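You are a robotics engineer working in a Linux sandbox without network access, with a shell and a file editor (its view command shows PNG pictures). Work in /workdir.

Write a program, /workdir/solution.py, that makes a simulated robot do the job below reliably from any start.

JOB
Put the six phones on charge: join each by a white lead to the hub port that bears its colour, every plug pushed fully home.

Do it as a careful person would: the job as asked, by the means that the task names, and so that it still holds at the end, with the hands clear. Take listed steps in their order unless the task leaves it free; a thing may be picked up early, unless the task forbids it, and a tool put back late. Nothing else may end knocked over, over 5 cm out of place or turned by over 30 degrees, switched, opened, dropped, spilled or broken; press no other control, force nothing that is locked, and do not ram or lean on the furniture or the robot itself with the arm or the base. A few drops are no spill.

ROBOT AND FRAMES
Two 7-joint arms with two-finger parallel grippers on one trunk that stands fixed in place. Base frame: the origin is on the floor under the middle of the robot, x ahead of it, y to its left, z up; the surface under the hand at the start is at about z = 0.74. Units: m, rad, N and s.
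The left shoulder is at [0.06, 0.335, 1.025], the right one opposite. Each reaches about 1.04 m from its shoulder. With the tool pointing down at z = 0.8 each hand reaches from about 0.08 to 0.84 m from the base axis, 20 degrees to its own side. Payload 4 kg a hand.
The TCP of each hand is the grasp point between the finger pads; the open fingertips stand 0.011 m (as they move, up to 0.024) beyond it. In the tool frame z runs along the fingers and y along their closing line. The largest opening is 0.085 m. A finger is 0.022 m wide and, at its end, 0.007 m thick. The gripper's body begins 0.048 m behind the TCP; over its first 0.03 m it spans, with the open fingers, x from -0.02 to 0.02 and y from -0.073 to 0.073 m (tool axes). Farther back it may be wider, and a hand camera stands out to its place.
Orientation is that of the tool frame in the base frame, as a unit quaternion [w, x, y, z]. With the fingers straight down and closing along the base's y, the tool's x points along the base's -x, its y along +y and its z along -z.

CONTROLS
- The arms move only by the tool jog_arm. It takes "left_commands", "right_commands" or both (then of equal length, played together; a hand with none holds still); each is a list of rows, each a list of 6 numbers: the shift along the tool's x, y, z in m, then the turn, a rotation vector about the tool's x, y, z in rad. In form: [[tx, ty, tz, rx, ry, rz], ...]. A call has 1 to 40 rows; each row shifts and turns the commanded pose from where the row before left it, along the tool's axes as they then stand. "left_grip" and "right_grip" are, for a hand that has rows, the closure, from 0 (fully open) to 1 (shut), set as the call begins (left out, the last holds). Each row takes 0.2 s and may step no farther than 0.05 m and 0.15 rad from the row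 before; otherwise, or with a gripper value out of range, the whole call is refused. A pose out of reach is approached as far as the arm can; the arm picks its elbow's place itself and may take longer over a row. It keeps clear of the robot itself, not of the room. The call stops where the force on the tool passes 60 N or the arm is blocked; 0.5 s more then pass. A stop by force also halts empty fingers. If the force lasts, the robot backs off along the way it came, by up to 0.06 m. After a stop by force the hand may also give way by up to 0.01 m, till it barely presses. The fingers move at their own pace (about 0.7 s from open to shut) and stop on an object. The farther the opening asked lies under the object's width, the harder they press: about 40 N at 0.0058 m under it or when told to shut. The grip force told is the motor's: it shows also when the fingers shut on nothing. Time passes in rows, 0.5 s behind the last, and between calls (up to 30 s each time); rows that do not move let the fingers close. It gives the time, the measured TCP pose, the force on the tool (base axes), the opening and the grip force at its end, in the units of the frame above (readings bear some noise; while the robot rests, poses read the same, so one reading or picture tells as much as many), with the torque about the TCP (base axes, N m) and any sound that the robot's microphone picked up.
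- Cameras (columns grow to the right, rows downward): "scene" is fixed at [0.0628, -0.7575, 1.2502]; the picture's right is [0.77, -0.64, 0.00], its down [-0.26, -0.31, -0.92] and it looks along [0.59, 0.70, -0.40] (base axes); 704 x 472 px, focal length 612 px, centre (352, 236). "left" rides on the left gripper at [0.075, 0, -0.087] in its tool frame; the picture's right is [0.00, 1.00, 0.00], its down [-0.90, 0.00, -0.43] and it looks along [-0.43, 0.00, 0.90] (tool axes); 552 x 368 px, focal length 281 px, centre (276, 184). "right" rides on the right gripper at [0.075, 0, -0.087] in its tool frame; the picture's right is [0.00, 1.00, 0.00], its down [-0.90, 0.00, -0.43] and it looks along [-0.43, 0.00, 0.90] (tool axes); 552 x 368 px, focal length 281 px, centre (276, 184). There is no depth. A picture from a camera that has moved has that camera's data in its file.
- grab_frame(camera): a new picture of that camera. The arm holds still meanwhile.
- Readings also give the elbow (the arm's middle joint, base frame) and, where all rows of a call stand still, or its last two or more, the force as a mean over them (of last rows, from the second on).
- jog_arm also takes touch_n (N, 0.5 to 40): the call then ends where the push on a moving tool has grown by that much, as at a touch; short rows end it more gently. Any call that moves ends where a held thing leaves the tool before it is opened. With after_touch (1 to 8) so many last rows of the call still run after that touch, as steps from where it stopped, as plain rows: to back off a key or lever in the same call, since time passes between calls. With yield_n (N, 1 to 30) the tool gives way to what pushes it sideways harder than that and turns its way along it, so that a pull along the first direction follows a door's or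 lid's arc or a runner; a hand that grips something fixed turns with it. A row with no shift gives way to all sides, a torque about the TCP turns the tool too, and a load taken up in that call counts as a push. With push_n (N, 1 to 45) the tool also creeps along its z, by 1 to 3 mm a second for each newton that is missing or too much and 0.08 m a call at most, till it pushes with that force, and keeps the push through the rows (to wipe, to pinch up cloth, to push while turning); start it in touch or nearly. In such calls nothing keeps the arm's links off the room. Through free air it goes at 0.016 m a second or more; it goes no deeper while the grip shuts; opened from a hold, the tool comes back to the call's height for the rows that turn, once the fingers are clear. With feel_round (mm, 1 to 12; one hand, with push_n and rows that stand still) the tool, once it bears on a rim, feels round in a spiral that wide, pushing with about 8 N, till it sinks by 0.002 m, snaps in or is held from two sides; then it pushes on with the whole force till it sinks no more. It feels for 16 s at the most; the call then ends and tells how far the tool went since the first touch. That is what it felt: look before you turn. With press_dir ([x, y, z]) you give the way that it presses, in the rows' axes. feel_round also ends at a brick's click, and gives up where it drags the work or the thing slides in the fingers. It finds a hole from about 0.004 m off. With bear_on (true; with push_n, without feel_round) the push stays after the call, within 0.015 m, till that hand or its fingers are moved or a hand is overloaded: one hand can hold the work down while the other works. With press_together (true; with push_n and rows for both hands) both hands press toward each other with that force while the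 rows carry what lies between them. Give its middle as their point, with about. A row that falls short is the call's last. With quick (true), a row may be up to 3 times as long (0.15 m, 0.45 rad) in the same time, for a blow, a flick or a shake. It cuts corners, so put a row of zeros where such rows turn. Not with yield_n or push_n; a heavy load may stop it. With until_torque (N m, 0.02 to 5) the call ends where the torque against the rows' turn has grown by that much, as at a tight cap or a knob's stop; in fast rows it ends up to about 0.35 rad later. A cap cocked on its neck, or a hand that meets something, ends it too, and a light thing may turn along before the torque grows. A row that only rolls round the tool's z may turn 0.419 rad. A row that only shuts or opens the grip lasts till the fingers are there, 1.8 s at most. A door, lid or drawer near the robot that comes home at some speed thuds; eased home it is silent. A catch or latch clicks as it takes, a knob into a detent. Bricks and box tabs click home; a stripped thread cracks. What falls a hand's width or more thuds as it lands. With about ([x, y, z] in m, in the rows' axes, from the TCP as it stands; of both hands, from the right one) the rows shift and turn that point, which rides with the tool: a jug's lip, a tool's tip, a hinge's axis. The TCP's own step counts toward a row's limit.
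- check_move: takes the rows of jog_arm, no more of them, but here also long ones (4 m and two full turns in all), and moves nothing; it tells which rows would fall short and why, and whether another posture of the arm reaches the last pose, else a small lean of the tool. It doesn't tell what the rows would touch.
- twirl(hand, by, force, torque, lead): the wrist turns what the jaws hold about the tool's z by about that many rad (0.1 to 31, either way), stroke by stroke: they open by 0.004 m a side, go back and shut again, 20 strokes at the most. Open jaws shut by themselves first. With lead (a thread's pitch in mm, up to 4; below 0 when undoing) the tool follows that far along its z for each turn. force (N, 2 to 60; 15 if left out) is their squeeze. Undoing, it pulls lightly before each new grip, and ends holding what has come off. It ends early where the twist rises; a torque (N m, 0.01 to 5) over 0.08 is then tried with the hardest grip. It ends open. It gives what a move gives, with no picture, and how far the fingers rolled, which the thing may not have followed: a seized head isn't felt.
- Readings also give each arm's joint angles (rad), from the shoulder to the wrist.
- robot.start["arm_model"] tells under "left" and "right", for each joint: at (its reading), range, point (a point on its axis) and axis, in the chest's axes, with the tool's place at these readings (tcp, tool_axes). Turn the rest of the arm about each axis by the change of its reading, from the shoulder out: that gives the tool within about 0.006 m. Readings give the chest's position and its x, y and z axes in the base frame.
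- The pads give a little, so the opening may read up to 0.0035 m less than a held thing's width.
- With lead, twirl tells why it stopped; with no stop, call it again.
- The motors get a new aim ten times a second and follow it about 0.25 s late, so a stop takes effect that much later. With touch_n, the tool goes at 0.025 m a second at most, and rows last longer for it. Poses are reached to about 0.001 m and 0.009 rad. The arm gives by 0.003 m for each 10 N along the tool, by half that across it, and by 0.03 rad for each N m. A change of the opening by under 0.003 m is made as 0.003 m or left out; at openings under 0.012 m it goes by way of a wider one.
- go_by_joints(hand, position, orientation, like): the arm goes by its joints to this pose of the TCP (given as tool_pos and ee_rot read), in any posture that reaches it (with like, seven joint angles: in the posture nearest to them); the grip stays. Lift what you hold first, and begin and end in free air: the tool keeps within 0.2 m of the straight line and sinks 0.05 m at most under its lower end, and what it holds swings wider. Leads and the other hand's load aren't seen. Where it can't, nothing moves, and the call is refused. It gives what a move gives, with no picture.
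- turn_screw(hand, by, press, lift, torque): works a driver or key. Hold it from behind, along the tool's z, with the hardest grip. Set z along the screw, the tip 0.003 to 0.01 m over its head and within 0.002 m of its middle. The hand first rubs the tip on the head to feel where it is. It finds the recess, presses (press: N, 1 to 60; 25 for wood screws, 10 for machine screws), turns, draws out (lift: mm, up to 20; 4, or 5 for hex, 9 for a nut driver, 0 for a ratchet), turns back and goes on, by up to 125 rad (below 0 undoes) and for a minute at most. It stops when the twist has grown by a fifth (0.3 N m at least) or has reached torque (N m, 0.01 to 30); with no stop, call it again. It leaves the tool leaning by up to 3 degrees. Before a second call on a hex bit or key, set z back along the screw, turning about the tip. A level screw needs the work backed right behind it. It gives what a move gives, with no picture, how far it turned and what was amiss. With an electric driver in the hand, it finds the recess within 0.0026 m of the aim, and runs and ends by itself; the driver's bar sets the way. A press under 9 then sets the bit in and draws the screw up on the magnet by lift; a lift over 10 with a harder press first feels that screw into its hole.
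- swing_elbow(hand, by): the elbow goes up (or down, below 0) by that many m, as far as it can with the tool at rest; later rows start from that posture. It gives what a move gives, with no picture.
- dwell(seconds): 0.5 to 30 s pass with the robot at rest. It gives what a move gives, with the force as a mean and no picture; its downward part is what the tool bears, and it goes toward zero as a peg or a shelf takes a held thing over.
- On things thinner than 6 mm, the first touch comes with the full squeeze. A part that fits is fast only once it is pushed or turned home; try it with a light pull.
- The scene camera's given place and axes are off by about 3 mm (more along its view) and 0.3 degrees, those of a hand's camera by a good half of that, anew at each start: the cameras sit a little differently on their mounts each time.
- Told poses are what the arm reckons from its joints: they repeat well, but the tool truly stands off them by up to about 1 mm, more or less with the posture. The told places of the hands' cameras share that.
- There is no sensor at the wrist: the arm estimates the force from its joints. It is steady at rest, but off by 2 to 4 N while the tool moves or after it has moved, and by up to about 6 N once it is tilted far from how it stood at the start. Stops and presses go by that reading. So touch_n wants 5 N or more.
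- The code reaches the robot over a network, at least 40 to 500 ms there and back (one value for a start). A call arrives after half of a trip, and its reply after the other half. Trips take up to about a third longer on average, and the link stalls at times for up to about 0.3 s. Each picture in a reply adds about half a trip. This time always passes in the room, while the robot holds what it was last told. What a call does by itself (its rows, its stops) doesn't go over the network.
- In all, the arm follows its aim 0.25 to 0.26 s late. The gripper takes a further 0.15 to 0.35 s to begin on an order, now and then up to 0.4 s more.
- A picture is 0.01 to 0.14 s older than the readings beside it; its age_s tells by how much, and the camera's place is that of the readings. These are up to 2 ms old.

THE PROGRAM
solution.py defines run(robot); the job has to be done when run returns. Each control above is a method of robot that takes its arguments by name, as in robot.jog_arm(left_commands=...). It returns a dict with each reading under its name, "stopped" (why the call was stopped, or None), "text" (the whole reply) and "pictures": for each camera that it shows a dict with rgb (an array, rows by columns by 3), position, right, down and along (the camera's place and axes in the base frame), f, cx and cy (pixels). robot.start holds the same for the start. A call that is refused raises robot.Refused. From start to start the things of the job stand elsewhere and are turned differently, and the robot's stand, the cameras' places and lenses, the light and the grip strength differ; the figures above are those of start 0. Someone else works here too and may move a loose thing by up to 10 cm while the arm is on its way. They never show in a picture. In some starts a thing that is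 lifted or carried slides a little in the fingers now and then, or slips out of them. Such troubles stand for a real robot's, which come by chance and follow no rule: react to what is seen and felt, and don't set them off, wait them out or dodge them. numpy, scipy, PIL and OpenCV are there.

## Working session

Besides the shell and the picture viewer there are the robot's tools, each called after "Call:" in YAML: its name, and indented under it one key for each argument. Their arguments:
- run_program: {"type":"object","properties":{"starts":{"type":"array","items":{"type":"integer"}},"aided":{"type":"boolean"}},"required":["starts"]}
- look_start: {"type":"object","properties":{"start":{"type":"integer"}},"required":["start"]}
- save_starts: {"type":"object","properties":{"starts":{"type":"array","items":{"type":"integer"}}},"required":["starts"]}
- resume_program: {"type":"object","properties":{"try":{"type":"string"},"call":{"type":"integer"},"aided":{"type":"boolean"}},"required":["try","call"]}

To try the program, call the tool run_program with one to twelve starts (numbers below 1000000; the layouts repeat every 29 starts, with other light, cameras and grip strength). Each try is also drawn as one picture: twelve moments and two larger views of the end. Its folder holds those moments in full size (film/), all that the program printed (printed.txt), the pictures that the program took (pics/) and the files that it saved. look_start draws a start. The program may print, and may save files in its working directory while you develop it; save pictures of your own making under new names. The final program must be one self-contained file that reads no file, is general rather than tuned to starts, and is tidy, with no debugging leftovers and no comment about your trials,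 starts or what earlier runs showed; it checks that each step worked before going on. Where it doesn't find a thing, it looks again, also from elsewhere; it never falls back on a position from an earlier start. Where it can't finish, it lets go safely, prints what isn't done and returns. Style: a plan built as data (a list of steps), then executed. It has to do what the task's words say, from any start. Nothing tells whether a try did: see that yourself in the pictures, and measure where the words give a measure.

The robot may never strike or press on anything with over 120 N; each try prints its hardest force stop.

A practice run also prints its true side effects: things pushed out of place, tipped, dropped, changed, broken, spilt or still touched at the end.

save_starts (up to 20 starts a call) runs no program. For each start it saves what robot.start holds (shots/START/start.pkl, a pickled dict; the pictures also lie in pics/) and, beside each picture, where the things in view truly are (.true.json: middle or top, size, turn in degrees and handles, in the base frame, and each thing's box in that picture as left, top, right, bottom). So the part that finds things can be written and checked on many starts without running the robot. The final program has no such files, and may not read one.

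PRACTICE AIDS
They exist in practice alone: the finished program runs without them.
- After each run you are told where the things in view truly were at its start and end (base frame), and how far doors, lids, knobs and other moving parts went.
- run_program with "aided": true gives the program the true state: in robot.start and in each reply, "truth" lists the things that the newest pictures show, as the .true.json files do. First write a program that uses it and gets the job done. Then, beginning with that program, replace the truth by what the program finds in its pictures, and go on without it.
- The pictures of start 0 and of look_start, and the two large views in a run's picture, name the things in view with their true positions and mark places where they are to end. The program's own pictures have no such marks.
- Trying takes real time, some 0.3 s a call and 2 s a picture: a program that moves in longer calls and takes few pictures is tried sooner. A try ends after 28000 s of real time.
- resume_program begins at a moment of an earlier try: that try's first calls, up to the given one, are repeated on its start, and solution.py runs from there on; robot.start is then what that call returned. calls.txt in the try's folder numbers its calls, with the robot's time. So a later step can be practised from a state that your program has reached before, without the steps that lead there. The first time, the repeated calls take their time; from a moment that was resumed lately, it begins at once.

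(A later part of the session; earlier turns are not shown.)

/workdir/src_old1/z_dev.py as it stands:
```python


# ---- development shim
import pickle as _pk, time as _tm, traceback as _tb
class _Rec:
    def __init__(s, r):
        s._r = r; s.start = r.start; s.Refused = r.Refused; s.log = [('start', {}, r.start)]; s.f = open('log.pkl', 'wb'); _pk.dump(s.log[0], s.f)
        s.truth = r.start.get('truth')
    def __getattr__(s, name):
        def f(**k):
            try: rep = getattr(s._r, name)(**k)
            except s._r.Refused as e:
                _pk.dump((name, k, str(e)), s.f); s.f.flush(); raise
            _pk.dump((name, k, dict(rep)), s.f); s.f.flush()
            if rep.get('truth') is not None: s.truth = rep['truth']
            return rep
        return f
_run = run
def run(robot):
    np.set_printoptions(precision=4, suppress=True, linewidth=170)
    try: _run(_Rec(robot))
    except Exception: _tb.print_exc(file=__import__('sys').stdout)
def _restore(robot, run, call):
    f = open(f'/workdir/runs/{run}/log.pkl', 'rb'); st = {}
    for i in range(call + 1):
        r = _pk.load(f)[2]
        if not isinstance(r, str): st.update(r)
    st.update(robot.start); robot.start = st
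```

```bash
cd /workdir && cat src/e_plugs.py src/z_dev.py
```

```text
# ---------------------------------------------------------------- plugs in pictures

ROUNDING = 0.85 * MM                    # of a plug's edges
SLEEVE_RADII = 2.8 * MM, 2.3 * MM       # of the sleeve behind its body


@dataclass
class Sighting:
    """A plug as seen: where the middle of its body is, and where it points."""
    kind: Kind
    pos: np.ndarray
    heading: float
    score: float
    crowding: float


def whiteness(view, hidden=()):
    """For each pixel, by what share it is brighter than the ground round it; 0 on colours and on hidden blocks."""
    small = cv2.resize(view.grey, None, fx=0.25, fy=0.25, interpolation=cv2.INTER_AREA).astype(np.uint8)
    floor = 0.85 * np.median(small[:small.shape[0] * 3 // 5])
    window = 2 * int(np.clip(3.0 / (view.eye[2] - TABLE_ABOUT), 7, 25)) + 1
    ground = cv2.resize(cv2.medianBlur(np.maximum(small, np.uint8(floor)), window), view.grey.shape[::-1])
    white = (np.maximum(view.grey / (ground + 1.0) - 1, 0) * (saturation(view.rgb) < 0.25)).astype(np.float32)
    for block in hidden:
        corners = block.frame.point(list(itertools.product(*zip(block.low, block.high))))
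        if ((corners - view.eye) @ view.axes[2]).min() > 0.01:
            cv2.fillConvexPoly(white, cv2.convexHull(view.project(corners).astype(np.int32)), 0)
    return white


def match_outline(view, white, frame, kind, reach):
    """How well a plug fits near the origin of a frame whose x is the way it points and whose y is its width.

    Gives the place of the body's middle, the score, and how much white lies right beside it."""
    thick, wide, long = kind.body
    sight = (frame.pos - view.eye) @ frame.rot
    long, wide = vec(long, wide) + 0.25 * thick * np.abs(sight[:2] / sight[2])
    sheet = Sheet(frame, reach + 0.034, reach + 0.026, 0.7 * MM)
    flat = view.flatten(sheet, white)
    row, column = sheet.middle
    level = max(np.percentile(flat[row - 8:row + 9, column - 8:column + 9], 80), 0.25)
    flat = np.clip((flat / level - 0.2) / 0.5, 0, 1).astype(np.float32)

    def pair(size, x, y):
        return sheet.mean(flat, size, (x, y)) + sheet.mean(flat, size, (x, -y))

    neck = np.minimum(sheet.mean(flat, (0.008, 0.003), (-long / 2 - 0.005, 0)),
                      sheet.mean(flat, (0.008, 0.003), (-long / 2 - 0.014, 0)) + 0.2)
    flanks = pair((long, 0.003), 0, wide / 2 + 0.0018) / 2
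    shoulders = pair((0.003, wide / 2 - 0.003), -long / 2 - 0.002, wide / 4 + 0.0025) / 2
    ahead = sheet.mean(flat, (0.006, 0.006), (long / 2 + kind.tip[2] + 0.004, 0))
    rim = pair((long - 0.001, 0.002), 0, wide / 2 - 0.0013) / 2
    ends = sum(sheet.mean(flat, (0.002, wide - 0.001), (x, 0)) for x in (long / 2 - 0.0013, 0.0013 - long / 2)) / 2
    score = (0.3 * sheet.mean(flat, (long, wide)) + 0.3 * rim + 0.2 * ends + 0.2 * neck
             - 0.35 * flanks - 0.25 * shoulders - 0.15 * ahead)
    score = sheet.only_middle(score, reach)
    best = np.unravel_index(score.argmax(), sheet.shape)
    return sheet.point(*best), float(score[best]), float(pair((0.026, 0.011), 0, wide / 2 + 0.0075)[best])


def lying_plugs(view, area, half_x, half_y, hidden):
    """The plugs that lie on the table round the origin of the frame area, the clearest first."""
    white = whiteness(view, hidden)
    sheet = Sheet(area.shifted(0.005 * Z), half_x, half_y, 1.5 * MM)
    flat = view.flatten(sheet, np.clip((white - 0.08) / 0.3, 0, 1))
    bulk = sheet.mean(flat, (0.0095, 0.0095))
    bulk = np.where(bulk > 0.8, bulk + sheet.mean(flat, (0.018, 0.018)), 0) * (sheet.mean(flat, (0.05, 0.05)) < 0.6)
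    found = []
    for _ in range(40):
        if bulk.max() <= 0:
            break
        row, column = np.unravel_index(bulk.argmax(), bulk.shape)
        cv2.circle(bulk, (int(column), int(row)), 9, 0, -1)
        place = sheet.point(row, column)

        def attempt(kind, heading, reach):
            pos, score, crowding = match_outline(view, white, Pose(place, turn(Z, heading)), kind, reach)
            return Sighting(kind, pos, wrap(heading), score, crowding)

        best = max((attempt(kind, heading, 0.008) for kind in (LARGE, SMALL) for heading in range(0, 360, 15)),
                   key=lambda plug: plug.score)
        place = best.pos
        best = max((attempt(kind, best.heading + more, 0.003) for kind in (LARGE, SMALL) for more in range(-10, 11, 2)),
                   key=lambda plug: plug.score)
        if best.score > 0.68:
            found.append(best)
    found.sort(key=lambda plug: -plug.score)
    return [plug for k, plug in enumerate(found) if all(norm(plug.pos - other.pos) > 0.011 for other in found[:k])]


@functools.cache
def plug_edges(kind):
    """The edges of a plug's body and tip, cut into stretches: starts, ends, the normals of the two faces that
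    meet there, how round they are, and the widths of those faces."""
    edges = []
    for size, length, rounding in ((kind.body, -kind.body[2], ROUNDING), (kind.tip, kind.tip[2], ROUNDING / 3)):
        half = vec(*size) / 2 - rounding
        for axis, a, b in itertools.product(range(3), (1, -1), (1, -1)):
            way, one, two = np.roll(np.eye(3), -axis, 0)
            middle = length / 2 * Z + half * (a * one + b * two)
            pieces = stretches(middle - half * way, middle + half * way, int(np.ceil(size[axis] / 0.003)))
            edges += [(start, end, (a * one, b * two), rounding, (two @ size, one @ size))
                      for start, end in zip(*pieces) if length < 0 or start[2] > 0.002]
    return [np.array(part) for part in zip(*edges)]


def plug_outline(kind, eye):
    """The lines that a plug shows from a point, in its own frame: starts, ends, outward normals, and whether
    each is a border of the white part."""
    starts, ends, faces, rounding, widths = plug_edges(kind)
    middles = (starts + ends) / 2
    shown = (faces * unit(eye - middles)[:, None]).sum(2) * widths
    border, crease = shown.prod(1) < 0, (shown.min(1) > 1.5 * MM) & (middles[:, 2] < 0)
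    normals = unit(np.cross(ends - starts, eye - middles))
    normals *= np.sign((normals * faces.sum(1)).sum(1, keepdims=True))
    bulge = rounding[:, None] * np.where(border[:, None], normals, unit(faces.sum(1)))
    across = unit(np.cross(Z, eye))
    by_sleeve = (faces[..., 2].min(1) < 0) & (np.abs(middles @ across) < 0.0035)
    kept = (border | crease) & ~by_sleeve
    lines = list(zip(*(part[kept] for part in (starts + bulge, ends + bulge, normals, border & (middles[:, 2] < 0)))))
    for normal in (across, -across):
        sleeve = (radius * normal - (kind.body[2] + back) * Z for radius, back in zip(SLEEVE_RADII, (0.004, 0.01)))
        lines += [(start, end, normal, True) for start, end in zip(*stretches(*sleeve, 2))]
    return [np.array(part) for part in zip(*lines)]


def middle_of(plug, kind):
    return plug.point([0, 0, -kind.body[2] / 2])


def slide_outline(view, kind, plug, reach, count=1):
    """Slide a plug's outline over a picture by up to so many pixels; the best scores, and the poses there.

    Its two sides and the lines across it all have to show."""
    starts, ends, _, _ = plug_outline(kind, plug.local(view.eye))
    a, b = view.project(plug.point(starts)), view.project(plug.point(ends))
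    ways = (b - a) @ [1j, -1]
    lengths, ways = np.abs(ways), ways ** 2 / np.abs(ways)
    parts = np.where(np.abs(ends - starts)[:, 2] < 1e-6, 2, starts @ np.cross(Z, plug.local(view.eye)) > 0)
    corner = np.floor(np.minimum(a, b).min(0)).astype(int)
    size = np.ceil(np.maximum(a, b).max(0)).astype(int) - corner + 1
    templates = np.zeros((3, size[1], size[0], 2), np.float32)
    weights = np.column_stack([ways.real, ways.imag]) / np.bincount(parts, 4 * lengths)[parts, None]
    for share in (0.125, 0.375, 0.625, 0.875):
        columns, rows = np.round(a + share * (b - a) - corner).astype(int).T
        np.add.at(templates, (parts, rows, columns), weights)
    window = cv2.warpAffine(view.edge_ways, np.float32([[1, 0, reach - corner[0]], [0, 1, reach - corner[1]]]),
                            tuple(int(n) for n in size + 2 * reach), flags=cv2.INTER_NEAREST)
    scores = np.array([cv2.matchTemplate(window, template, cv2.TM_CCORR) for template in templates])
    scores = (scores.mean(0) + scores.min(0)) / 2
    if reach > 50:
        clutter = cv2.blur(np.linalg.norm(window, axis=2), (41, 41))
        scores -= 0.6 * clutter[size[1] // 2:, size[0] // 2:][:len(scores), :len(scores)]
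    scale = (plug.pos - view.eye) @ view.axes[2] / view.lens[0, 0]
    found = []
    for _ in range(count):
        _, score, _, best = cv2.minMaxLoc(scores)
        cv2.circle(scores, best, 10, -1, -1)
        found.append((score, plug.shifted(scale * (vec(*best) - reach) @ view.axes[:2])))
    return found


def fit_plug(views, kind, guesses, freedom, trust, reaches=(3, 2, 1.5)):
    """The pose of a plug whose outline fits all pictures, as it was in the last one, and the share that shows.

    Guesses are its poses in the pictures. Freedom tells by how many mm they may be off along the last camera's axes,
    and by how many degrees about the plug's. Trust tells how sure it is that the plug is brighter than its ground."""
    def moved(change, k):
        sway = change[6 + 3 * k:9 + 3 * k] if k < len(views) - 1 else 0
        rot = Rotation.from_rotvec(np.radians(change[3:6])).as_matrix()
        return (guesses[k] * Pose(middle - rot @ middle, rot)).shifted((change[:3] + sway) * MM @ views[-1].axes)

    def misses(change):
        gaps = [weight * ((view.project(moved(change, k).point(points)) - pixels) * normals).sum(1)
                for k, (view, (points, pixels, normals, weight)) in enumerate(zip(views, edges))]
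        return np.concatenate(gaps + [0.3 * change / spread])

    middle = vec(0, 0, -kind.body[2] / 2)
    spread = np.concatenate([freedom, np.full(3 * len(views) - 3, 0.7)])
    change = np.zeros(len(spread))
    for reach in reaches:
        edges = []
        for k, view in enumerate(views):
            pose = moved(change, k)
            starts, ends, outward, white = plug_outline(kind, pose.local(view.eye))
            pixels, normals, steep = seek_edges(view, pose.point(starts), pose.point(ends),
                                                pose.point(starts - 2 * MM * outward), reach, trust * white)
            edges.append(((starts + ends) / 2, pixels, normals, np.clip((steep - 3) / 10, 0.01, 1)))
        change = least_squares(misses, change, loss="cauchy", f_scale=reach / 4, max_nfev=12).x
    weights = np.concatenate([edge[3] for edge in edges])
    near = np.exp(-(misses(change)[:len(weights)] / weights / 0.8) ** 2)
    return moved(change, len(views) - 1), float((weights * near).mean())


def hanging_pose(kind, middle, heading, pitch, roll):
    rot = turn(Z, heading) @ turn(X, roll) @ underhand(0, pitch)
    return Pose(middle + kind.body[2] / 2 * rot[:, 2], rot)


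def upright_spots(view, near, kind):
    """Where a picture seems to show the middle of a plug that hangs about straight, with scores."""
    heading, spots = bearing(near - view.eye), []
    for share, yaw, roll in itertools.product((0.85, 1, 1.18), range(-60, 91, 30), range(-20, 21, 10)):
        guess = hanging_pose(kind, view.eye + share * (near - view.eye), heading + yaw, 0, roll)
        spots += [(score, middle_of(plug, kind)) for score, plug in slide_outline(view, kind, guess, 90, 5)]
    kept = []
    for score, place in sorted(spots, key=lambda spot: -spot[0]):
        if all(norm(view.project(place) - view.project(other)) > 6 for _, other in kept):
            kept.append((score, place))
    return kept[:25]


def bright_spots(view, near, kind):
    """Where a picture shows bright blobs of a plug's size near a place, with scores."""
    scale = (near - view.eye) @ view.axes[2] / view.lens[0, 0]
    middle = view.project(near).astype(int)
    smooth = cv2.GaussianBlur(view.grey, (0, 0), 0.35 * kind.body[1] / scale)
    xx, yy, xy = (cv2.Sobel(smooth, -1, *order) for order in ((2, 0), (0, 2), (1, 1)))
    bulge = -(xx + yy) / 2 - np.hypot((xx - yy) / 2, xy)
    peaks = np.argwhere((bulge == cv2.dilate(bulge, np.ones((11, 11)))) & (bulge > 0))
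    peaks = sorted((peak for peak in peaks if norm(peak[::-1] - middle) < 120), key=lambda peak: -bulge[tuple(peak)])
    return [(0.5 * bulge[tuple(peak)] / bulge[tuple(peaks[0])],
             near + scale * (peak[::-1] - view.project(near)) @ view.axes[:2]) for peak in peaks[:12]]


def paired_spots(views, near, kind, find_spots):
    """The likeliest places where spots of two pictures meet."""
    pairs = []
    for spots in itertools.product(*(find_spots(view, near, kind) for view in views)):
        scores, places = zip(*spots)
        place, miss = meeting_point(views, places)
        if miss < 0.004 and (np.abs(place - near) < (0.07, 0.09, 0.07)).all():
            pairs.append((sum(scores) - 30 * miss, place))
    places = []
    for _, place in sorted(pairs, key=lambda pair: -pair[0]):
        if all(norm(place - other) > 0.008 for other in places):
            places.append(place)
    return places[:3]


def best_fit(views, kind, guesses, reach, near):
    """The pose of a plug that is within so many pixels of one of these guesses, and the share of it that shows.

    The share counts for less where the plug is far from the place near."""
    matches = []
    for guess in guesses:
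        scores, plugs = zip(*(slide_outline(view, kind, guess, reach)[0] for view in views))
        place, miss = meeting_point(views, [plug.pos for plug in plugs])
        matches.append((np.mean(scores) - 30 * miss, Pose(place, guess.rot)))
    fits = [fit_plug(views, kind, [guess] * len(views), [20] * 6, 0.6)
            for _, guess in sorted(matches, key=lambda match: -match[0])[:8]]
    fits = [(plug, share - 3 * max(0, norm(plug.pos - near) - 0.05)) for plug, share in fits]
    return max(fits, key=lambda fit: fit[1], default=(None, 0))


def hanging_plug(views, near, kind):
    """The pose of a plug that hangs near a place, from two pictures; its x points back toward the last camera."""
    plug, share = None, 0
    for find_spots, tilt in ((upright_spots, 20), (bright_spots, 60)):
        if share < 0.78:
            tilts = [pair for pair in itertools.product(range(-tilt, tilt + 1, 20), range(-tilt, tilt + 1, 10))
                     if np.hypot(*pair) < 1.2 * tilt]
            guesses = [hanging_pose(kind, place, bearing(place - views[-1].eye) + yaw, *pair)
                       for place in paired_spots(views, near, kind, find_spots)
                       for yaw in range(-80, 81, 20) for pair in tilts]
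            plug, share = max((plug, share), best_fit(views, kind, guesses, 11, near), key=lambda fit: fit[1])
    hanging_plug.share = share  # DEV
    if share < 0.6:
        return None
    return plug if plug.local(views[-1].eye)[0] > 0 else plug * Pose(np.zeros(3), turn(Z, 180))


def follow_plug(view, kind, last, reach):
    """The pose of a plug that may have shifted across the picture by so many pixels, and the share of it that shows."""
    fits = [fit_plug([view], kind, [guess], (1, 1, 0.05, 0.1, 0.1, 0.1), 0.3, (2, 1.5))
            for _, guess in slide_outline(view, kind, last, reach, 2)]
    return max(fits, key=lambda fit: fit[1] - 10 * norm(fit[0].pos - last.pos))


def follow_hanging(view, kind, last):
    """The same for a plug that hangs, and so keeps its height."""
    plug, share = follow_plug(view, kind, last, 24)
    sight = middle_of(plug, kind) - view.eye
    return plug.shifted(sight * (last.pos[2] - plug.pos[2]) / sight[2]), share


def refit_hanging(views, kind, last):
    """The same from all pictures of the plug, unless the last one shows that it has moved."""
    turns = [Rotation.from_rotvec(last.rot @ np.radians(change)).as_matrix()
             for change in itertools.product((0, -14, 14), repeat=3)]
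    together = best_fit(views, kind, [last.turned(rot, middle_of(last, kind)) for rot in turns], 14, last.pos)
    alone = follow_hanging(views[-1], kind, last)
    return together if together[1] > 0.85 * alone[1] else alone


# ---- development shim
import pickle as _pk, time as _tm, traceback as _tb, builtins as _bi, sys as _sys
_dbg = []
def print(*a, **k):
    if not _dbg: _dbg.append(open('dbg.txt', 'w'))
    line = ' '.join(str(x) for x in a)
    _dbg[0].write(f'[{_Rec.n}] {line}\n'); _dbg[0].flush()
    if not line.startswith((' ', '>')): _bi.print(line[:110])
class _Rec:
    n = 0
    def __init__(s, r):
        s._r = r; s.start = r.start; s.Refused = r.Refused; s.f = open('log.pkl', 'wb'); _pk.dump(('start', {}, r.start), s.f)
        s.truth = r.start.get('truth')
    def __getattr__(s, name):
        def f(**k):
            _Rec.n += 1
            try: rep = getattr(s._r, name)(**k)
            except s._r.Refused as e:
                _pk.dump((name, k, str(e)), s.f); s.f.flush(); print('   REFUSED', name, str(e)[:150]); raise
            d = dict(rep)
            if name != 'grab_frame': d.pop('pictures', None); d.pop('truth', None)
            else: d['pictures'] = {c: dict(p, rgb=cv2.imencode('.png', p['rgb'])[1]) for c, p in d['pictures'].items()}
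            _pk.dump((name, k, d), s.f); s.f.flush()
            if rep.get('truth') is not None: s.truth = rep['truth']
            if rep.get('stopped') and 'touch_n' not in k: print('   STOPPED', name, rep['stopped'][:150])
            return rep
        return f
def _true(self, kind, near, r=.1):
    T=[x for x in (self.rig.robot.truth or []) if x['name'].startswith(kind.name) and x['centre'][2]>.755 and norm(np.array(x['centre'])-near)<r]
    return min(T,key=lambda x:norm(np.array(x['centre'])-near)) if T else None
def _report(self, what, plug, kind, share, hand=None):
    c=plug.point([0,0,-.011]);x=_true(self,kind,c,.03);o=''
    if x: o=f"err {((c-x['centre'])*1e3).round(1)} yaw {wrap(bearing(plug.rot[:,1])-x['yaw'],180):.0f} tilt {np.degrees(np.arccos(-plug.rot[2,2])):.0f}/{x.get('tilt')}"
    if hand: p=hand.pose.inverse()*plug;o+=f" moved {((p.pos-hand.plug.pos)*1e3).round(1)} grip {(p.local(PAD_CORNER)*1e3).round(1)} lean {lean_of(p):.0f}"
    print('   ',what,round(share,2),o)
Job.report=_report
_sight=Job.sight_hanging
def _sh(self,taker,station):
    try: p,views=_sight(self,taker,station)
    except NoWay: raise
    except Setback:
        x=_true(self,taker.kind,station)
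        print('   unseen',round(hanging_plug.share,2),x and (((np.array(x['centre'])-.011*Z-station)*1e3).round(),x['yaw'],x.get('tilt')));raise
    d=p.rot.T@-Z;print('   hang',taker.name,((p.pos-station)*1e3).round(),'ypr',np.round([wrap(bearing(p.rot[:,1])-90-self.facing(taker)),pitch_of(p),np.degrees(np.arcsin(d[1]))]))
    self.report('far',p,taker.kind,hanging_plug.share)
    return p,views
Job.sight_hanging=_sh
_run = run
def run(robot):
    np.set_printoptions(precision=4, suppress=True, linewidth=170)
    try: _run(_Rec(robot))
    except Exception: print('ERROR', _tb.format_exc()); _tb.print_exc(file=_sys.stdout)
def _restore(robot, run, call):
    f = open(f'/workdir/runs/{run}/log.pkl', 'rb'); st = {}
    for i in range(call + 1):
        r = _pk.load(f)[2]
        if not isinstance(r, str): st.update(r)
    st.update(robot.start); robot.start = st
def _pp(p): return None if p is None else (p.pos, p.rot)
def _snap(job):
    d = dict(hub=_pp(job.hub), holes={(c, k.name): p for (c, k), p in job.holes.items()}, plugged=[(c, k.name) for c, k in job.plugged], tried=job.tried,
             bare=[(h.name, s) for h, s in job.bare], hands=[(h.mount, _pp(h.plug)) for h in job.rig.hands])
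    with open('state.pkl', 'ab') as f: _pk.dump((_Rec.n, d), f)
def _resume(robot, run, call):
    _restore(robot, run, call); f = open(f'/workdir/runs/{run}/state.pkl', 'rb'); job = Job(robot); K = dict(large=LARGE, small=SMALL)
    while f.peek(1):
        n, x = _pk.load(f)
        if n <= call: d = x
    job.hub = Pose(*d['hub']); job.table = job.hub.shifted(-HUB_HEIGHT * Z); job.tried = d['tried']
    job.holes = {(c, K[k]): p for (c, k), p in d['holes'].items()}; job.bare = {(getattr(job.rig, h), s) for h, s in d['bare']}
    job.plugged = {(c, K[k]) for c, k in d['plugged']}; job.map_obstacles()
    for h, (m, p) in zip(job.rig.hands, d['hands']): h.mount, h.plug = m, p and Pose(*p)
    return job
```

```bash
cd /workdir && cat build.py mock.py t9.py t38.py; cat exp6.py
```

```text
import sys,glob
# build.py [final | exp.py]
parts=[f for f in sorted(glob.glob('src/[a-y]_*.py'))]
a=sys.argv[1] if len(sys.argv)>1 else ''
s=''.join(open(f).read() for f in parts)
if a.endswith('.py'): s+=open(a).read()
if a=='final': s=''.join(l for l in s.splitlines(True) if not l.rstrip().endswith('# DEV'))
if a!='final': s+=open('src/z_dev.py').read()
open('solution.py','w').write(s.rstrip()+'\n')
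compile(s,'solution.py','exec'); print(len(s.split('\n')),'lines')
"""kinematic mock: no contact, no pictures"""
from dev import *
import dev,builtins
class Mock:
    class Refused(Exception): pass
    def __init__(s,start,verbose=False):
        d=pickle.load(open(f'/workdir/shots/{start}/start.pkl','rb'));s.start={k:v for k,v in d.items() if k!='pictures'};s.st=dict(s.start);s.v=verbose
        s.arm={h:Arm(d['arm_model'][h],np.array(d['chest position'])) for h in('left','right')};s.t=0;s.n=0;s.minmargin=9
    def set(s,h,q):
        p,R=s.arm[h].chain(q[None])[:2];x,y,z,w=Rotation.from_matrix(R[0]).as_quat()
        s.st.update({h+'_joint angles':q.tolist(),h+'_tool_pos':p[0].tolist(),h+'_ee_rot':[w,x,y,z],'t':round(s.t,1),'stopped':None,'text':''});return dict(s.st)
    def go_by_joints(s,hand,position,orientation,like):
        q=np.array(like);dq=np.abs(q-s.st[hand+'_joint angles']);s.t+=.9+dq.max()/.35;s.n+=1
        if s.v:
            f=sys._getframe(3)
            while f.f_code.co_name in('go','look_down','go_together','go_any','_travel','follow'): f=f.f_back
            print(f'{f.f_code.co_name:10s}',hand[0],np.round(position,2),q.round(2),'dq',dq.max().round(2),'J',dq.argmax()+1)
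        return s.set(hand,q)
    def jog_arm(s,**k):
        h='left' if 'left_commands' in k else 'right';q=np.array(s.st[h+'_joint angles']);P=toolpose(s.st,h);A=s.arm[h]
        for r in k[h+'_commands']:
            P=P*Pose(np.array(r[:3]),Rotation.from_rotvec(r[3:]).as_matrix());s.t+=.2
            for _ in range(8):
                m,J=A._miss(q[None],P);q=np.clip(q+J[0].T@np.linalg.solve(J[0]@J[0].T+1e-5*np.eye(6),m[0]),A.low,A.high)
            if norm(m[0])>(.03 if sys._getframe(3).f_code.co_name=='let_hang' else 1e-3): raise Setback(f'jog fell short {h} {P.pos} {q}')
        s.t+=.7
        if h+'_grip' in k: s.st[h+'_width']=max(.085*(1-k[h+'_grip']),getattr(s,'w',None) or (.016 if h=='left' else .012));s.t+=.6
        return dict(s.set(h,q),stopped='touch' if 'touch_n' in k else None)
    def dwell(s,seconds): s.t+=seconds;return s.set('left',np.array(s.st['left_joint angles']))
    def grab_frame(s,camera): s.t+=.4;return {'pictures':{camera:dict(rgb=np.zeros((4,4,3),np.uint8),right=X,down=Y,along=Z,f=1,cx=1,cy=1)}}
STAND={0:(.522,-.05),1:(.422,-.05),2:(.472,0),3:(.422,.05),4:(.372,-.05),5:(.372,0),7:(.522,-.15),12:(.372,-.15),18:(.422,-.1),27:(.522,-.1),28:(.372,-.1),21:(.422,0),13:(.522,0)}
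SOCK=dict(red=(.078,.088,.1147),yellow=(.078,0,.1147),blue=(.078,-.088,.1147),purple=(.14,.088,.1367),orange=(.14,0,.1367),green=(.14,-.088,.1367))
def stub_site(start):
    H=Pose(vec(*STAND[start],.781),np.eye(3))
    dev.find_hub=lambda v:H;dev.measure_hub=lambda v,r:H;dev.find_mount=lambda s,t:CAMERA
    dev.find_sockets=lambda v,h:[H.point(p) for p in SOCK.values()]
    dev.read_colours=lambda v,h,s:{**{(c,LARGE):H.point([0,y,0]) for c,y in zip('blue green yellow orange red purple'.split(),PORT_ROW)},**{(c,SMALL):H.point(p) for c,p in SOCK.items()}}
    dev.locate_hole=lambda v,near,k,r:near.pos
    return H
def true_plugs(start):
    out=[]
    for s in range(start,90,29):
        for f in glob.glob(f'/workdir/shots/{s}/pics/*.true.json'):
            d=json.load(open(f));d=d if isinstance(d,list) else d.get('things',d)
            for x in d:
                if 'plug' in x['name'] and all(norm(np.array(x['centre'])-p.pos)>.005 for p in out):
                    out.append(Sighting(LARGE if x['name'][0]=='l' else SMALL,np.array(x['centre']),x['yaw']+90,.9,0))
    return out
from mock import *
import traceback
from multiprocessing import Pool
def one(start,verbose,colours):
    H=stub_site(start);r=Mock(start,verbose);j=Job(r);L,R=j.rig.hands
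    P=true_plugs(start)
    dev.lying_plugs=lambda v,a,hx,hy,hid:[p for p in P if (np.abs(a.local(p.pos)[:2])<(hx,hy)).all()]
    dev.hanging_plug=lambda v,near,k:Pose(near,underhand(j.facing(L if k is LARGE else R),0))
    dev.follow_plug=lambda v,k,last,f:(last,1);dev.refit_hanging=lambda v,k,last:(last,1)
    dev.spot_hole=lambda v,near,k,r:near.pos;dev.spot_hole.c=1
    Job.report=lambda *a:None;Job.push_home=lambda s,h,m:(h.jog(s.tool_for(h,m).shifted(-.007*Z)),True)[1]
    Job.feel_rim=lambda s,h,m:s.tool_for(h,m)
    dev.print=lambda *a,**k:None
    j.measure_cameras();j.survey()
    for n,colour in enumerate(colours):
        side=1 if n<3 else -1;kind=LARGE if n<3 else SMALL
        mine=[p for p in true_plugs(start) if p.kind is kind and side*H.local(p.pos)[1]>0]
        P[:]=[mine[n%3] if n%3<len(mine) else Sighting(kind,H.point([.12+.06*(n%3),(.36-.08*(n%3))*side,-.037]),0,.9,0)];j.bare.clear()
        j.pick_up();j.tried=[]
        if n%3==0 and 'lay' in sys.argv:
            h=L if n<3 else R;j.lay_out(h);P[:]=[Sighting(kind,H.point([-.05,.3*side,-.037]),180,.9,0)];j.pick_up();j.tried=[]
        j.hand_over()
        if n%3==1 and 'lay' in sys.argv:
            h=R if n<3 else L;p=h.pose*h.plug;q=p.turned(turn(p.rot[:,1],0),p.pos);h.plug=held_at(55);j.straighten(h);j.let_hang(h);j.take(h,j.station_for(h))
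        j.grip_anew();j.plug_phone(colour);j.plug_hub(colour)
    return r.t,r.n
def go(s):
    t=time.time()
    try: builtins.print(s,STAND[s],one(s,'v' in sys.argv,'purple red orange yellow green blue'.split()),round(time.time()-t),flush=True)
    except Setback as e: builtins.print(s,STAND[s],e,[f'{f.name}:{f.lineno}' for f in traceback.extract_tb(e.__traceback__)][2:-1],flush=True)
if __name__=='__main__':
    with Pool(2) as P: P.map(go,[int(a) for a in sys.argv[1:] if a.isdigit()] or list(STAND),1)
from dev import *
import re
for run in sorted(glob.glob('runs/021_start*')):
    L=load(run,False);T0=[x for x in L[0][2]['truth'] if 'plug' in x['name']];known=[np.array(x['centre']) for x in T0];o=[];st=dict(L[0][2]);first=None
    for i,(n,k,r) in enumerate(L):
        if isinstance(r,str): continue
        st.update(r)
        if first is None and min(st['left_width'],st['right_width'])<.02: first=i
        for x in (r.get('truth') or []):
            c=np.array(x['centre'])
            if 'plug' in x['name'] and c[2]<.75 and min(norm(c-q) for q in known)>.015:
                known.append(c);o.append(f"[{i}]{x['name'][0]}{c[:2].round(2)}")
    print(run[-7:],first,*o[:7])
    txt=open(run+'/dbg.txt').read()
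    h=np.array([[float(v) for v in m.split()] for m in re.findall(r'hole \[(.*?)\]',txt)]);print('    hole max',np.abs(h).max(0),'none',txt.count('hole None'),'pop',txt.count('pop'),'second yaw',[int(float(m)) for m in re.findall(r'> hold both.*\n(?:.*REFUSED.*\n)*.*ypr \[\s*(-?\d+)',txt)])
def run(robot):
    job=Job(robot);job.measure_cameras();job.survey();left,right=job.rig.hands
    def truth(near):
        T=[x for x in robot.truth if 'plug' in x['name']];x=min(T,key=lambda x:norm(np.array(x['centre'])-near));return (job.table.local(x['centre'])*1e3).round(),x['yaw'],x.get('tilt')
    for hand in (left,right):
        ch=job.overlook(hand,.2,.26)
        ch.sort(key=lambda c:abs(job.table.local(c[2].pos)[1]))
        ch=[c for c in ch if c[2].score>.85]
        for (c,_,plug),lean,force in zip(ch,(25,25,0,25),(2,3,2,4)):
            hand.open_to(0)
            place=vec(*plug.pos[:2],job.table.pos[2]+plug.kind.body[0])
            poses=[Pose(place-rot@(vec(-PAD_HALF,0,FINGER_END) if lean else vec(0,0,FINGER_END)),rot) for rot in [overhand(job.facing(hand)+hand.side*a,lean) for a in (0,30,60)]]
            pose=hand.ranked(poses)[0]
            try: hand.go(pose.backed(.08),then=pose)
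            except NoWay as e: print('  ',e);continue
            hand.look();print('  before',plug.kind.name,lean,force,truth(plug.pos))
            hand.jog(pose.shifted(.005*Z));hand.nudge(-.016*Z,step=1.5*MM,touch_n=6);hand.nudge(-force*MM*Z)
            print('    touch',((hand.pose.pos-pose.pos)*1e3).round(1),hand.force)
            way=vec(0,hand.side*.025,0)
            hand.nudge(way,step=.004);print('    dragged',hand.force)
            hand.jog(hand.pose.backed(.08));hand.look();print('  after',truth(plug.pos+way/2))
```

```bash
cd /workdir && export OMP_NUM_THREADS=1 OPENBLAS_NUM_THREADS=1 && cp -r src src_old3 && python3 build.py && sed -i 's/np.abs(h).max(0),/np.abs(h).max(0) if len(h) else None,/' t38.py && python3 t38.py; cat dev.py
```

```text
1762 lines
_start0 22 [5]l[ 0.7  -0.37] [5]s[ 0.71 -0.41]
    hole max None none 0 pop 0 second yaw [-45]
start10 22 [17]l[ 0.59 -0.38] [56]s[ 0.62 -0.41]
    hole max [3.3 0.6 2.1] none 0 pop 0 second yaw [-56, -56, -38, 27, 15, -3]
start11 22 [197]l[ 0.68 -0.4 ] [553]l[ 0.55 -0.36] [553]s[ 0.65 -0.33]
    hole max [1.9 0.8 1.5] none 0 pop 0 second yaw [-53, -8, -24, 14, 16, 9]
start12 22
    hole max [2.4 0.7 3.8] none 0 pop 0 second yaw [-19, -75, 12]
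_start2 22 [574]s[ 0.71 -0.32]
    hole max [2.7 0.8 2.1] none 0 pop 0 second yaw [-48, -56, -35, 33, 45]
_start3 22 [161]l[0.64 0.31]
    hole max [1.2 1.8 2.7] none 0 pop 0 second yaw [-9, -44, -47, 13, 10, 49]
_start4 22 [40]l[ 0.51 -0.4 ] [40]s[ 0.49 -0.44]
    hole max [1.5 1.6 1.8] none 0 pop 0 second yaw [-10, -10, -9, 6, 11, -88]
_start5 22 [105]l[ 0.64 -0.3 ]
    hole max [0.8 1.  0.2] none 0 pop 0 second yaw [-42, -18]
_start6 22 [173]s[0.51 0.18]
    hole max [0.8 1.6 1.8] none 0 pop 0 second yaw [-58, -33, 9, -10, -1]
_start7 22 [59]l[ 0.66 -0.5 ] [59]s[ 0.65 -0.54]
    hole max [3.3 0.9 4.2] none 0 pop 0 second yaw [-40, 67, -18, 51, 44, 38, 5]
_start8 22
    hole max [0.9 1.4 1.4] none 0 pop 0 second yaw [-47, -57, -6, 35, 32]
_start9 22 [199]l[ 0.55 -0.31]
    hole max [2.1 1.9 1.2] none 0 pop 0 second yaw [-11, -49, -8, 46, 10]
import glob,pickle,time,sys,json
exec(''.join(open(f).read() for f in sorted(glob.glob('/workdir/src/[a-y]_*.py'))))
np.set_printoptions(precision=4,suppress=True,linewidth=170)
def load(run,pics=True):
    out=[];f=open(run+'/log.pkl','rb')
    while True:
        try: out.append(pickle.load(f))
        except EOFError: return out
        r=out[-1][2]
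        if pics and not isinstance(r,str):
            for p in (r.get('pictures') or {}).values():
                if p['rgb'].ndim<3: p['rgb']=cv2.imdecode(p['rgb'],1)
def toolpose(d,h):
    q=d[h+'_ee_rot'];return Pose(np.array(d[h+'_tool_pos']),Rotation.from_quat([*q[1:],q[0]]).as_matrix())
def views(run):
    "all pictures of a run: (call number, hand, View, readings, truth)"
    L=load(run);st=dict(L[0][2]);out=[];mount={}
    for i,(n,k,r) in enumerate(L):
        if isinstance(r,str): continue
        st.update(r)
        if n=='grab_frame' and k['camera']!='scene':
            h=k['camera'];T=toolpose(st,h);shot=r['pictures'][h]
            if mount.get(h) is None and st[h+'_width']>.084: mount[h]=find_mount(shot,T)
            m=mount.get(h)
            out.append((i,h,View(shot,T.point(CAMERA if m is None else m)),dict(st),r.get('truth')))
    return out
def mont(ims,cols,f='v/m1.png',scale=1,names=None):
    ims=[cv2.resize(np.clip(i if i.ndim==3 else np.dstack([i]*3),0,255).astype(np.uint8),None,fx=scale,fy=scale,interpolation=cv2.INTER_CUBIC if scale>=1 else cv2.INTER_AREA)[...,::-1].copy() for i in ims]
    h=max(i.shape[0] for i in ims);w=max(i.shape[1] for i in ims)
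    W=np.zeros((h*((len(ims)+cols-1)//cols),w*min(cols,len(ims)),3),np.uint8)
    for k,i in enumerate(ims):
        if names: cv2.putText(i,str(names[k]),(3,13),0,0.45,(0,255,255),1)
        W[k//cols*h:k//cols*h+i.shape[0],k%cols*w:k%cols*w+i.shape[1]]=i
    cv2.imwrite(f,W)
def shots(run):
    "pictures of a resumed run: (call, hand, rgb, readings, truth)"
    L=load(run);st=dict(L[0][2]);out=[]
    for i,(n,k,r) in enumerate(L):
        if isinstance(r,str): continue
        st.update(r)
        if n=='grab_frame': out.append((i,k['camera'],r['pictures'][k['camera']]['rgb'],dict(st),r.get('truth')))
    return out
def draw(view,kind,pose,half=45,scale=3,tip=True):
    c=view.project(pose.point([0,0,-.011])).round().astype(int)
    M=np.float32([[scale,0,-(c[0]-half)*scale],[0,scale,-(c[1]-half)*scale]])
    im=cv2.warpAffine(np.clip(view.rgb,0,255).astype(np.uint8),M,(2*half*scale,)*2,flags=cv2.INTER_CUBIC)
    a,b,n,_=plug_outline(kind,pose.local(view.eye));P=(a+b)/2
    t,w,l=kind.tip
    for p in view.project(pose.point(P))@M[:,:2].T+M[:,2]: cv2.circle(im,tuple((p*16).astype(int)),16,(255,0,0),-1,cv2.LINE_AA,4)
    for p in view.project(pose.point([[t/2,w/2,l],[t/2,-w/2,l]]))@M[:,:2].T+M[:,2]: cv2.circle(im,tuple((p*16).astype(int)),16,(0,255,0),-1,cv2.LINE_AA,4)
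    return im
def angles(p):
    "yaw of the wide axis, pitch, roll"
    d=p.rot.T@-Z
    return np.round([bearing(-p.rot[:,0]),np.degrees(np.arcsin(d[0])),np.degrees(np.arcsin(d[1]))],1)
```

```bash
cd /workdir && for d in runs/021_start*; do echo "== $d"; cat $d/printed.txt | head -20; done; ls runs/021_start7
```

```text
== runs/021_start0
hold both plugs tip first: the plug slipped out of the right hand
hold both plugs tip first: the plug could not be taken tip first
take its other plug: the plug could not be taken tip first
take its other plug: the plug could not be taken tip first
take its other plug: the plug could not be taken tip first
take its other plug: the plug could not be taken tip first
take its other plug: the plug could not be taken tip first
GAVE UP purple
== runs/021_start10
ALL DONE 1701.4
== runs/021_start11
ALL DONE 1637.3
== runs/021_start12
hold both plugs tip first: the hands are in each other's way
hold both plugs tip first: the hands are in each other's way
hold both plugs tip first: the plug slipped out of the right hand
take its other plug: no safe way to [0.273 0.159 1.363]
take its other plug: no safe way to [0.273 0.119 1.363]
take its other plug: no safe way to [0.273 0.199 1.363]
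take its other plug: no safe way to [0.273 0.159 1.363]
take its other plug: no safe way to [0.273 0.119 1.363]
take its other plug: no safe way to [0.273 0.199 1.363]
GAVE UP yellow
== runs/021_start2
plug into the red phone: go_by_joints was refused: it found no way there; nothing moved
plug into the green phone: go_by_joints was refused: it found no way there; nothing moved
plug into the green phone: go_by_joints was refused: it found no way there; nothing moved
plug into the green phone: go_by_joints was refused: it found no way there; nothing moved
plug into the green phone: go_by_joints was refused: it found no way there; nothing moved
plug into the green phone: go_by_joints was refused: it found no way there; nothing moved
plug into the green phone: go_by_joints was refused: it found no way there; nothing moved
plug into the green phone: go_by_joints was refused: it found no way there; nothing moved
GAVE UP green
== runs/021_start3
take its other plug: the hanging plug was not seen
take its other plug: no safe way to [ 0.298 -0.101  0.852]
take its other plug: no safe way to [ 0.299 -0.061  0.852]
hold both plugs tip first: the hands are in each other's way
hold both plugs tip first: the hands are in each other's way
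hold both plugs tip first: the plug could not be taken tip first
take its other plug: the plug could not be taken tip first
GAVE UP blue
== runs/021_start4
plug into the blue phone: go_by_joints was refused: it found no way there; nothing moved
plug into the blue phone: go_by_joints was refused: it found no way there; nothing moved
plug into the blue phone: go_by_joints was refused: it found no way there; nothing moved
plug into the blue phone: go_by_joints was refused: it found no way there; nothing moved
plug into the blue phone: go_by_joints was refused: it found no way there; nothing moved
plug into the blue phone: go_by_joints was refused: it found no way there; nothing moved
plug into the blue phone: go_by_joints was refused: it found no way there; nothing moved
GAVE UP blue
== runs/021_start5
hold both plugs tip first: the hanging plug was not seen
plug into the red phone: the right arm was held up: stopped (right hand): the force on the tool passed its lim
plug into the red phone: go_by_joints was refused: it found no way there; nothing moved
plug into the red phone: go_by_joints was refused: it found no way there; nothing moved
plug into the red phone: go_by_joints was refused: it found no way there; nothing moved
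plug into the red phone: go_by_joints was refused: it found no way there; nothing moved
plug into the red phone: go_by_joints was refused: it found no way there; nothing moved
plug into the red phone: go_by_joints was refused: it found no way there; nothing moved
GAVE UP red
== runs/021_start6
pick a lead up: the fingers could not get round the plug
pick a lead up: the fingers could not get round the plug
pick a lead up: the plug is not where it was
pick a lead up: the fingers could not get round the plug
pick a lead up: the fingers could not get round the plug
pick a lead up: the fingers could not get round the plug
pick a lead up: the plug is not where it was
pick a lead up: the fingers could not get round the plug
GAVE UP blue
== runs/021_start7
take its other plug: the hanging plug was not seen
plug into the blue phone: the top beside the socket was not felt
ALL DONE 1906.8
== runs/021_start8
plug into the red phone: go_by_joints was refused: it found no way there; nothing moved
plug into the green phone: go_by_joints was refused: it found no way there; nothing moved
plug into the green phone: go_by_joints was refused: it found no way there; nothing moved
plug into the green phone: go_by_joints was refused: it found no way there; nothing moved
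plug into the green phone: go_by_joints was refused: it found no way there; nothing moved
plug into the green phone: go_by_joints was refused: it found no way there; nothing moved
plug into the green phone: go_by_joints was refused: it found no way there; nothing moved
plug into the green phone: go_by_joints was refused: it found no way there; nothing moved
GAVE UP green
== runs/021_start9
hold both plugs tip first: the hanging plug was not seen
ALL DONE 1800.3
calls.txt
dbg.txt
film
film.png
log.pkl
pics
printed.txt
solution.py
state.pkl
```

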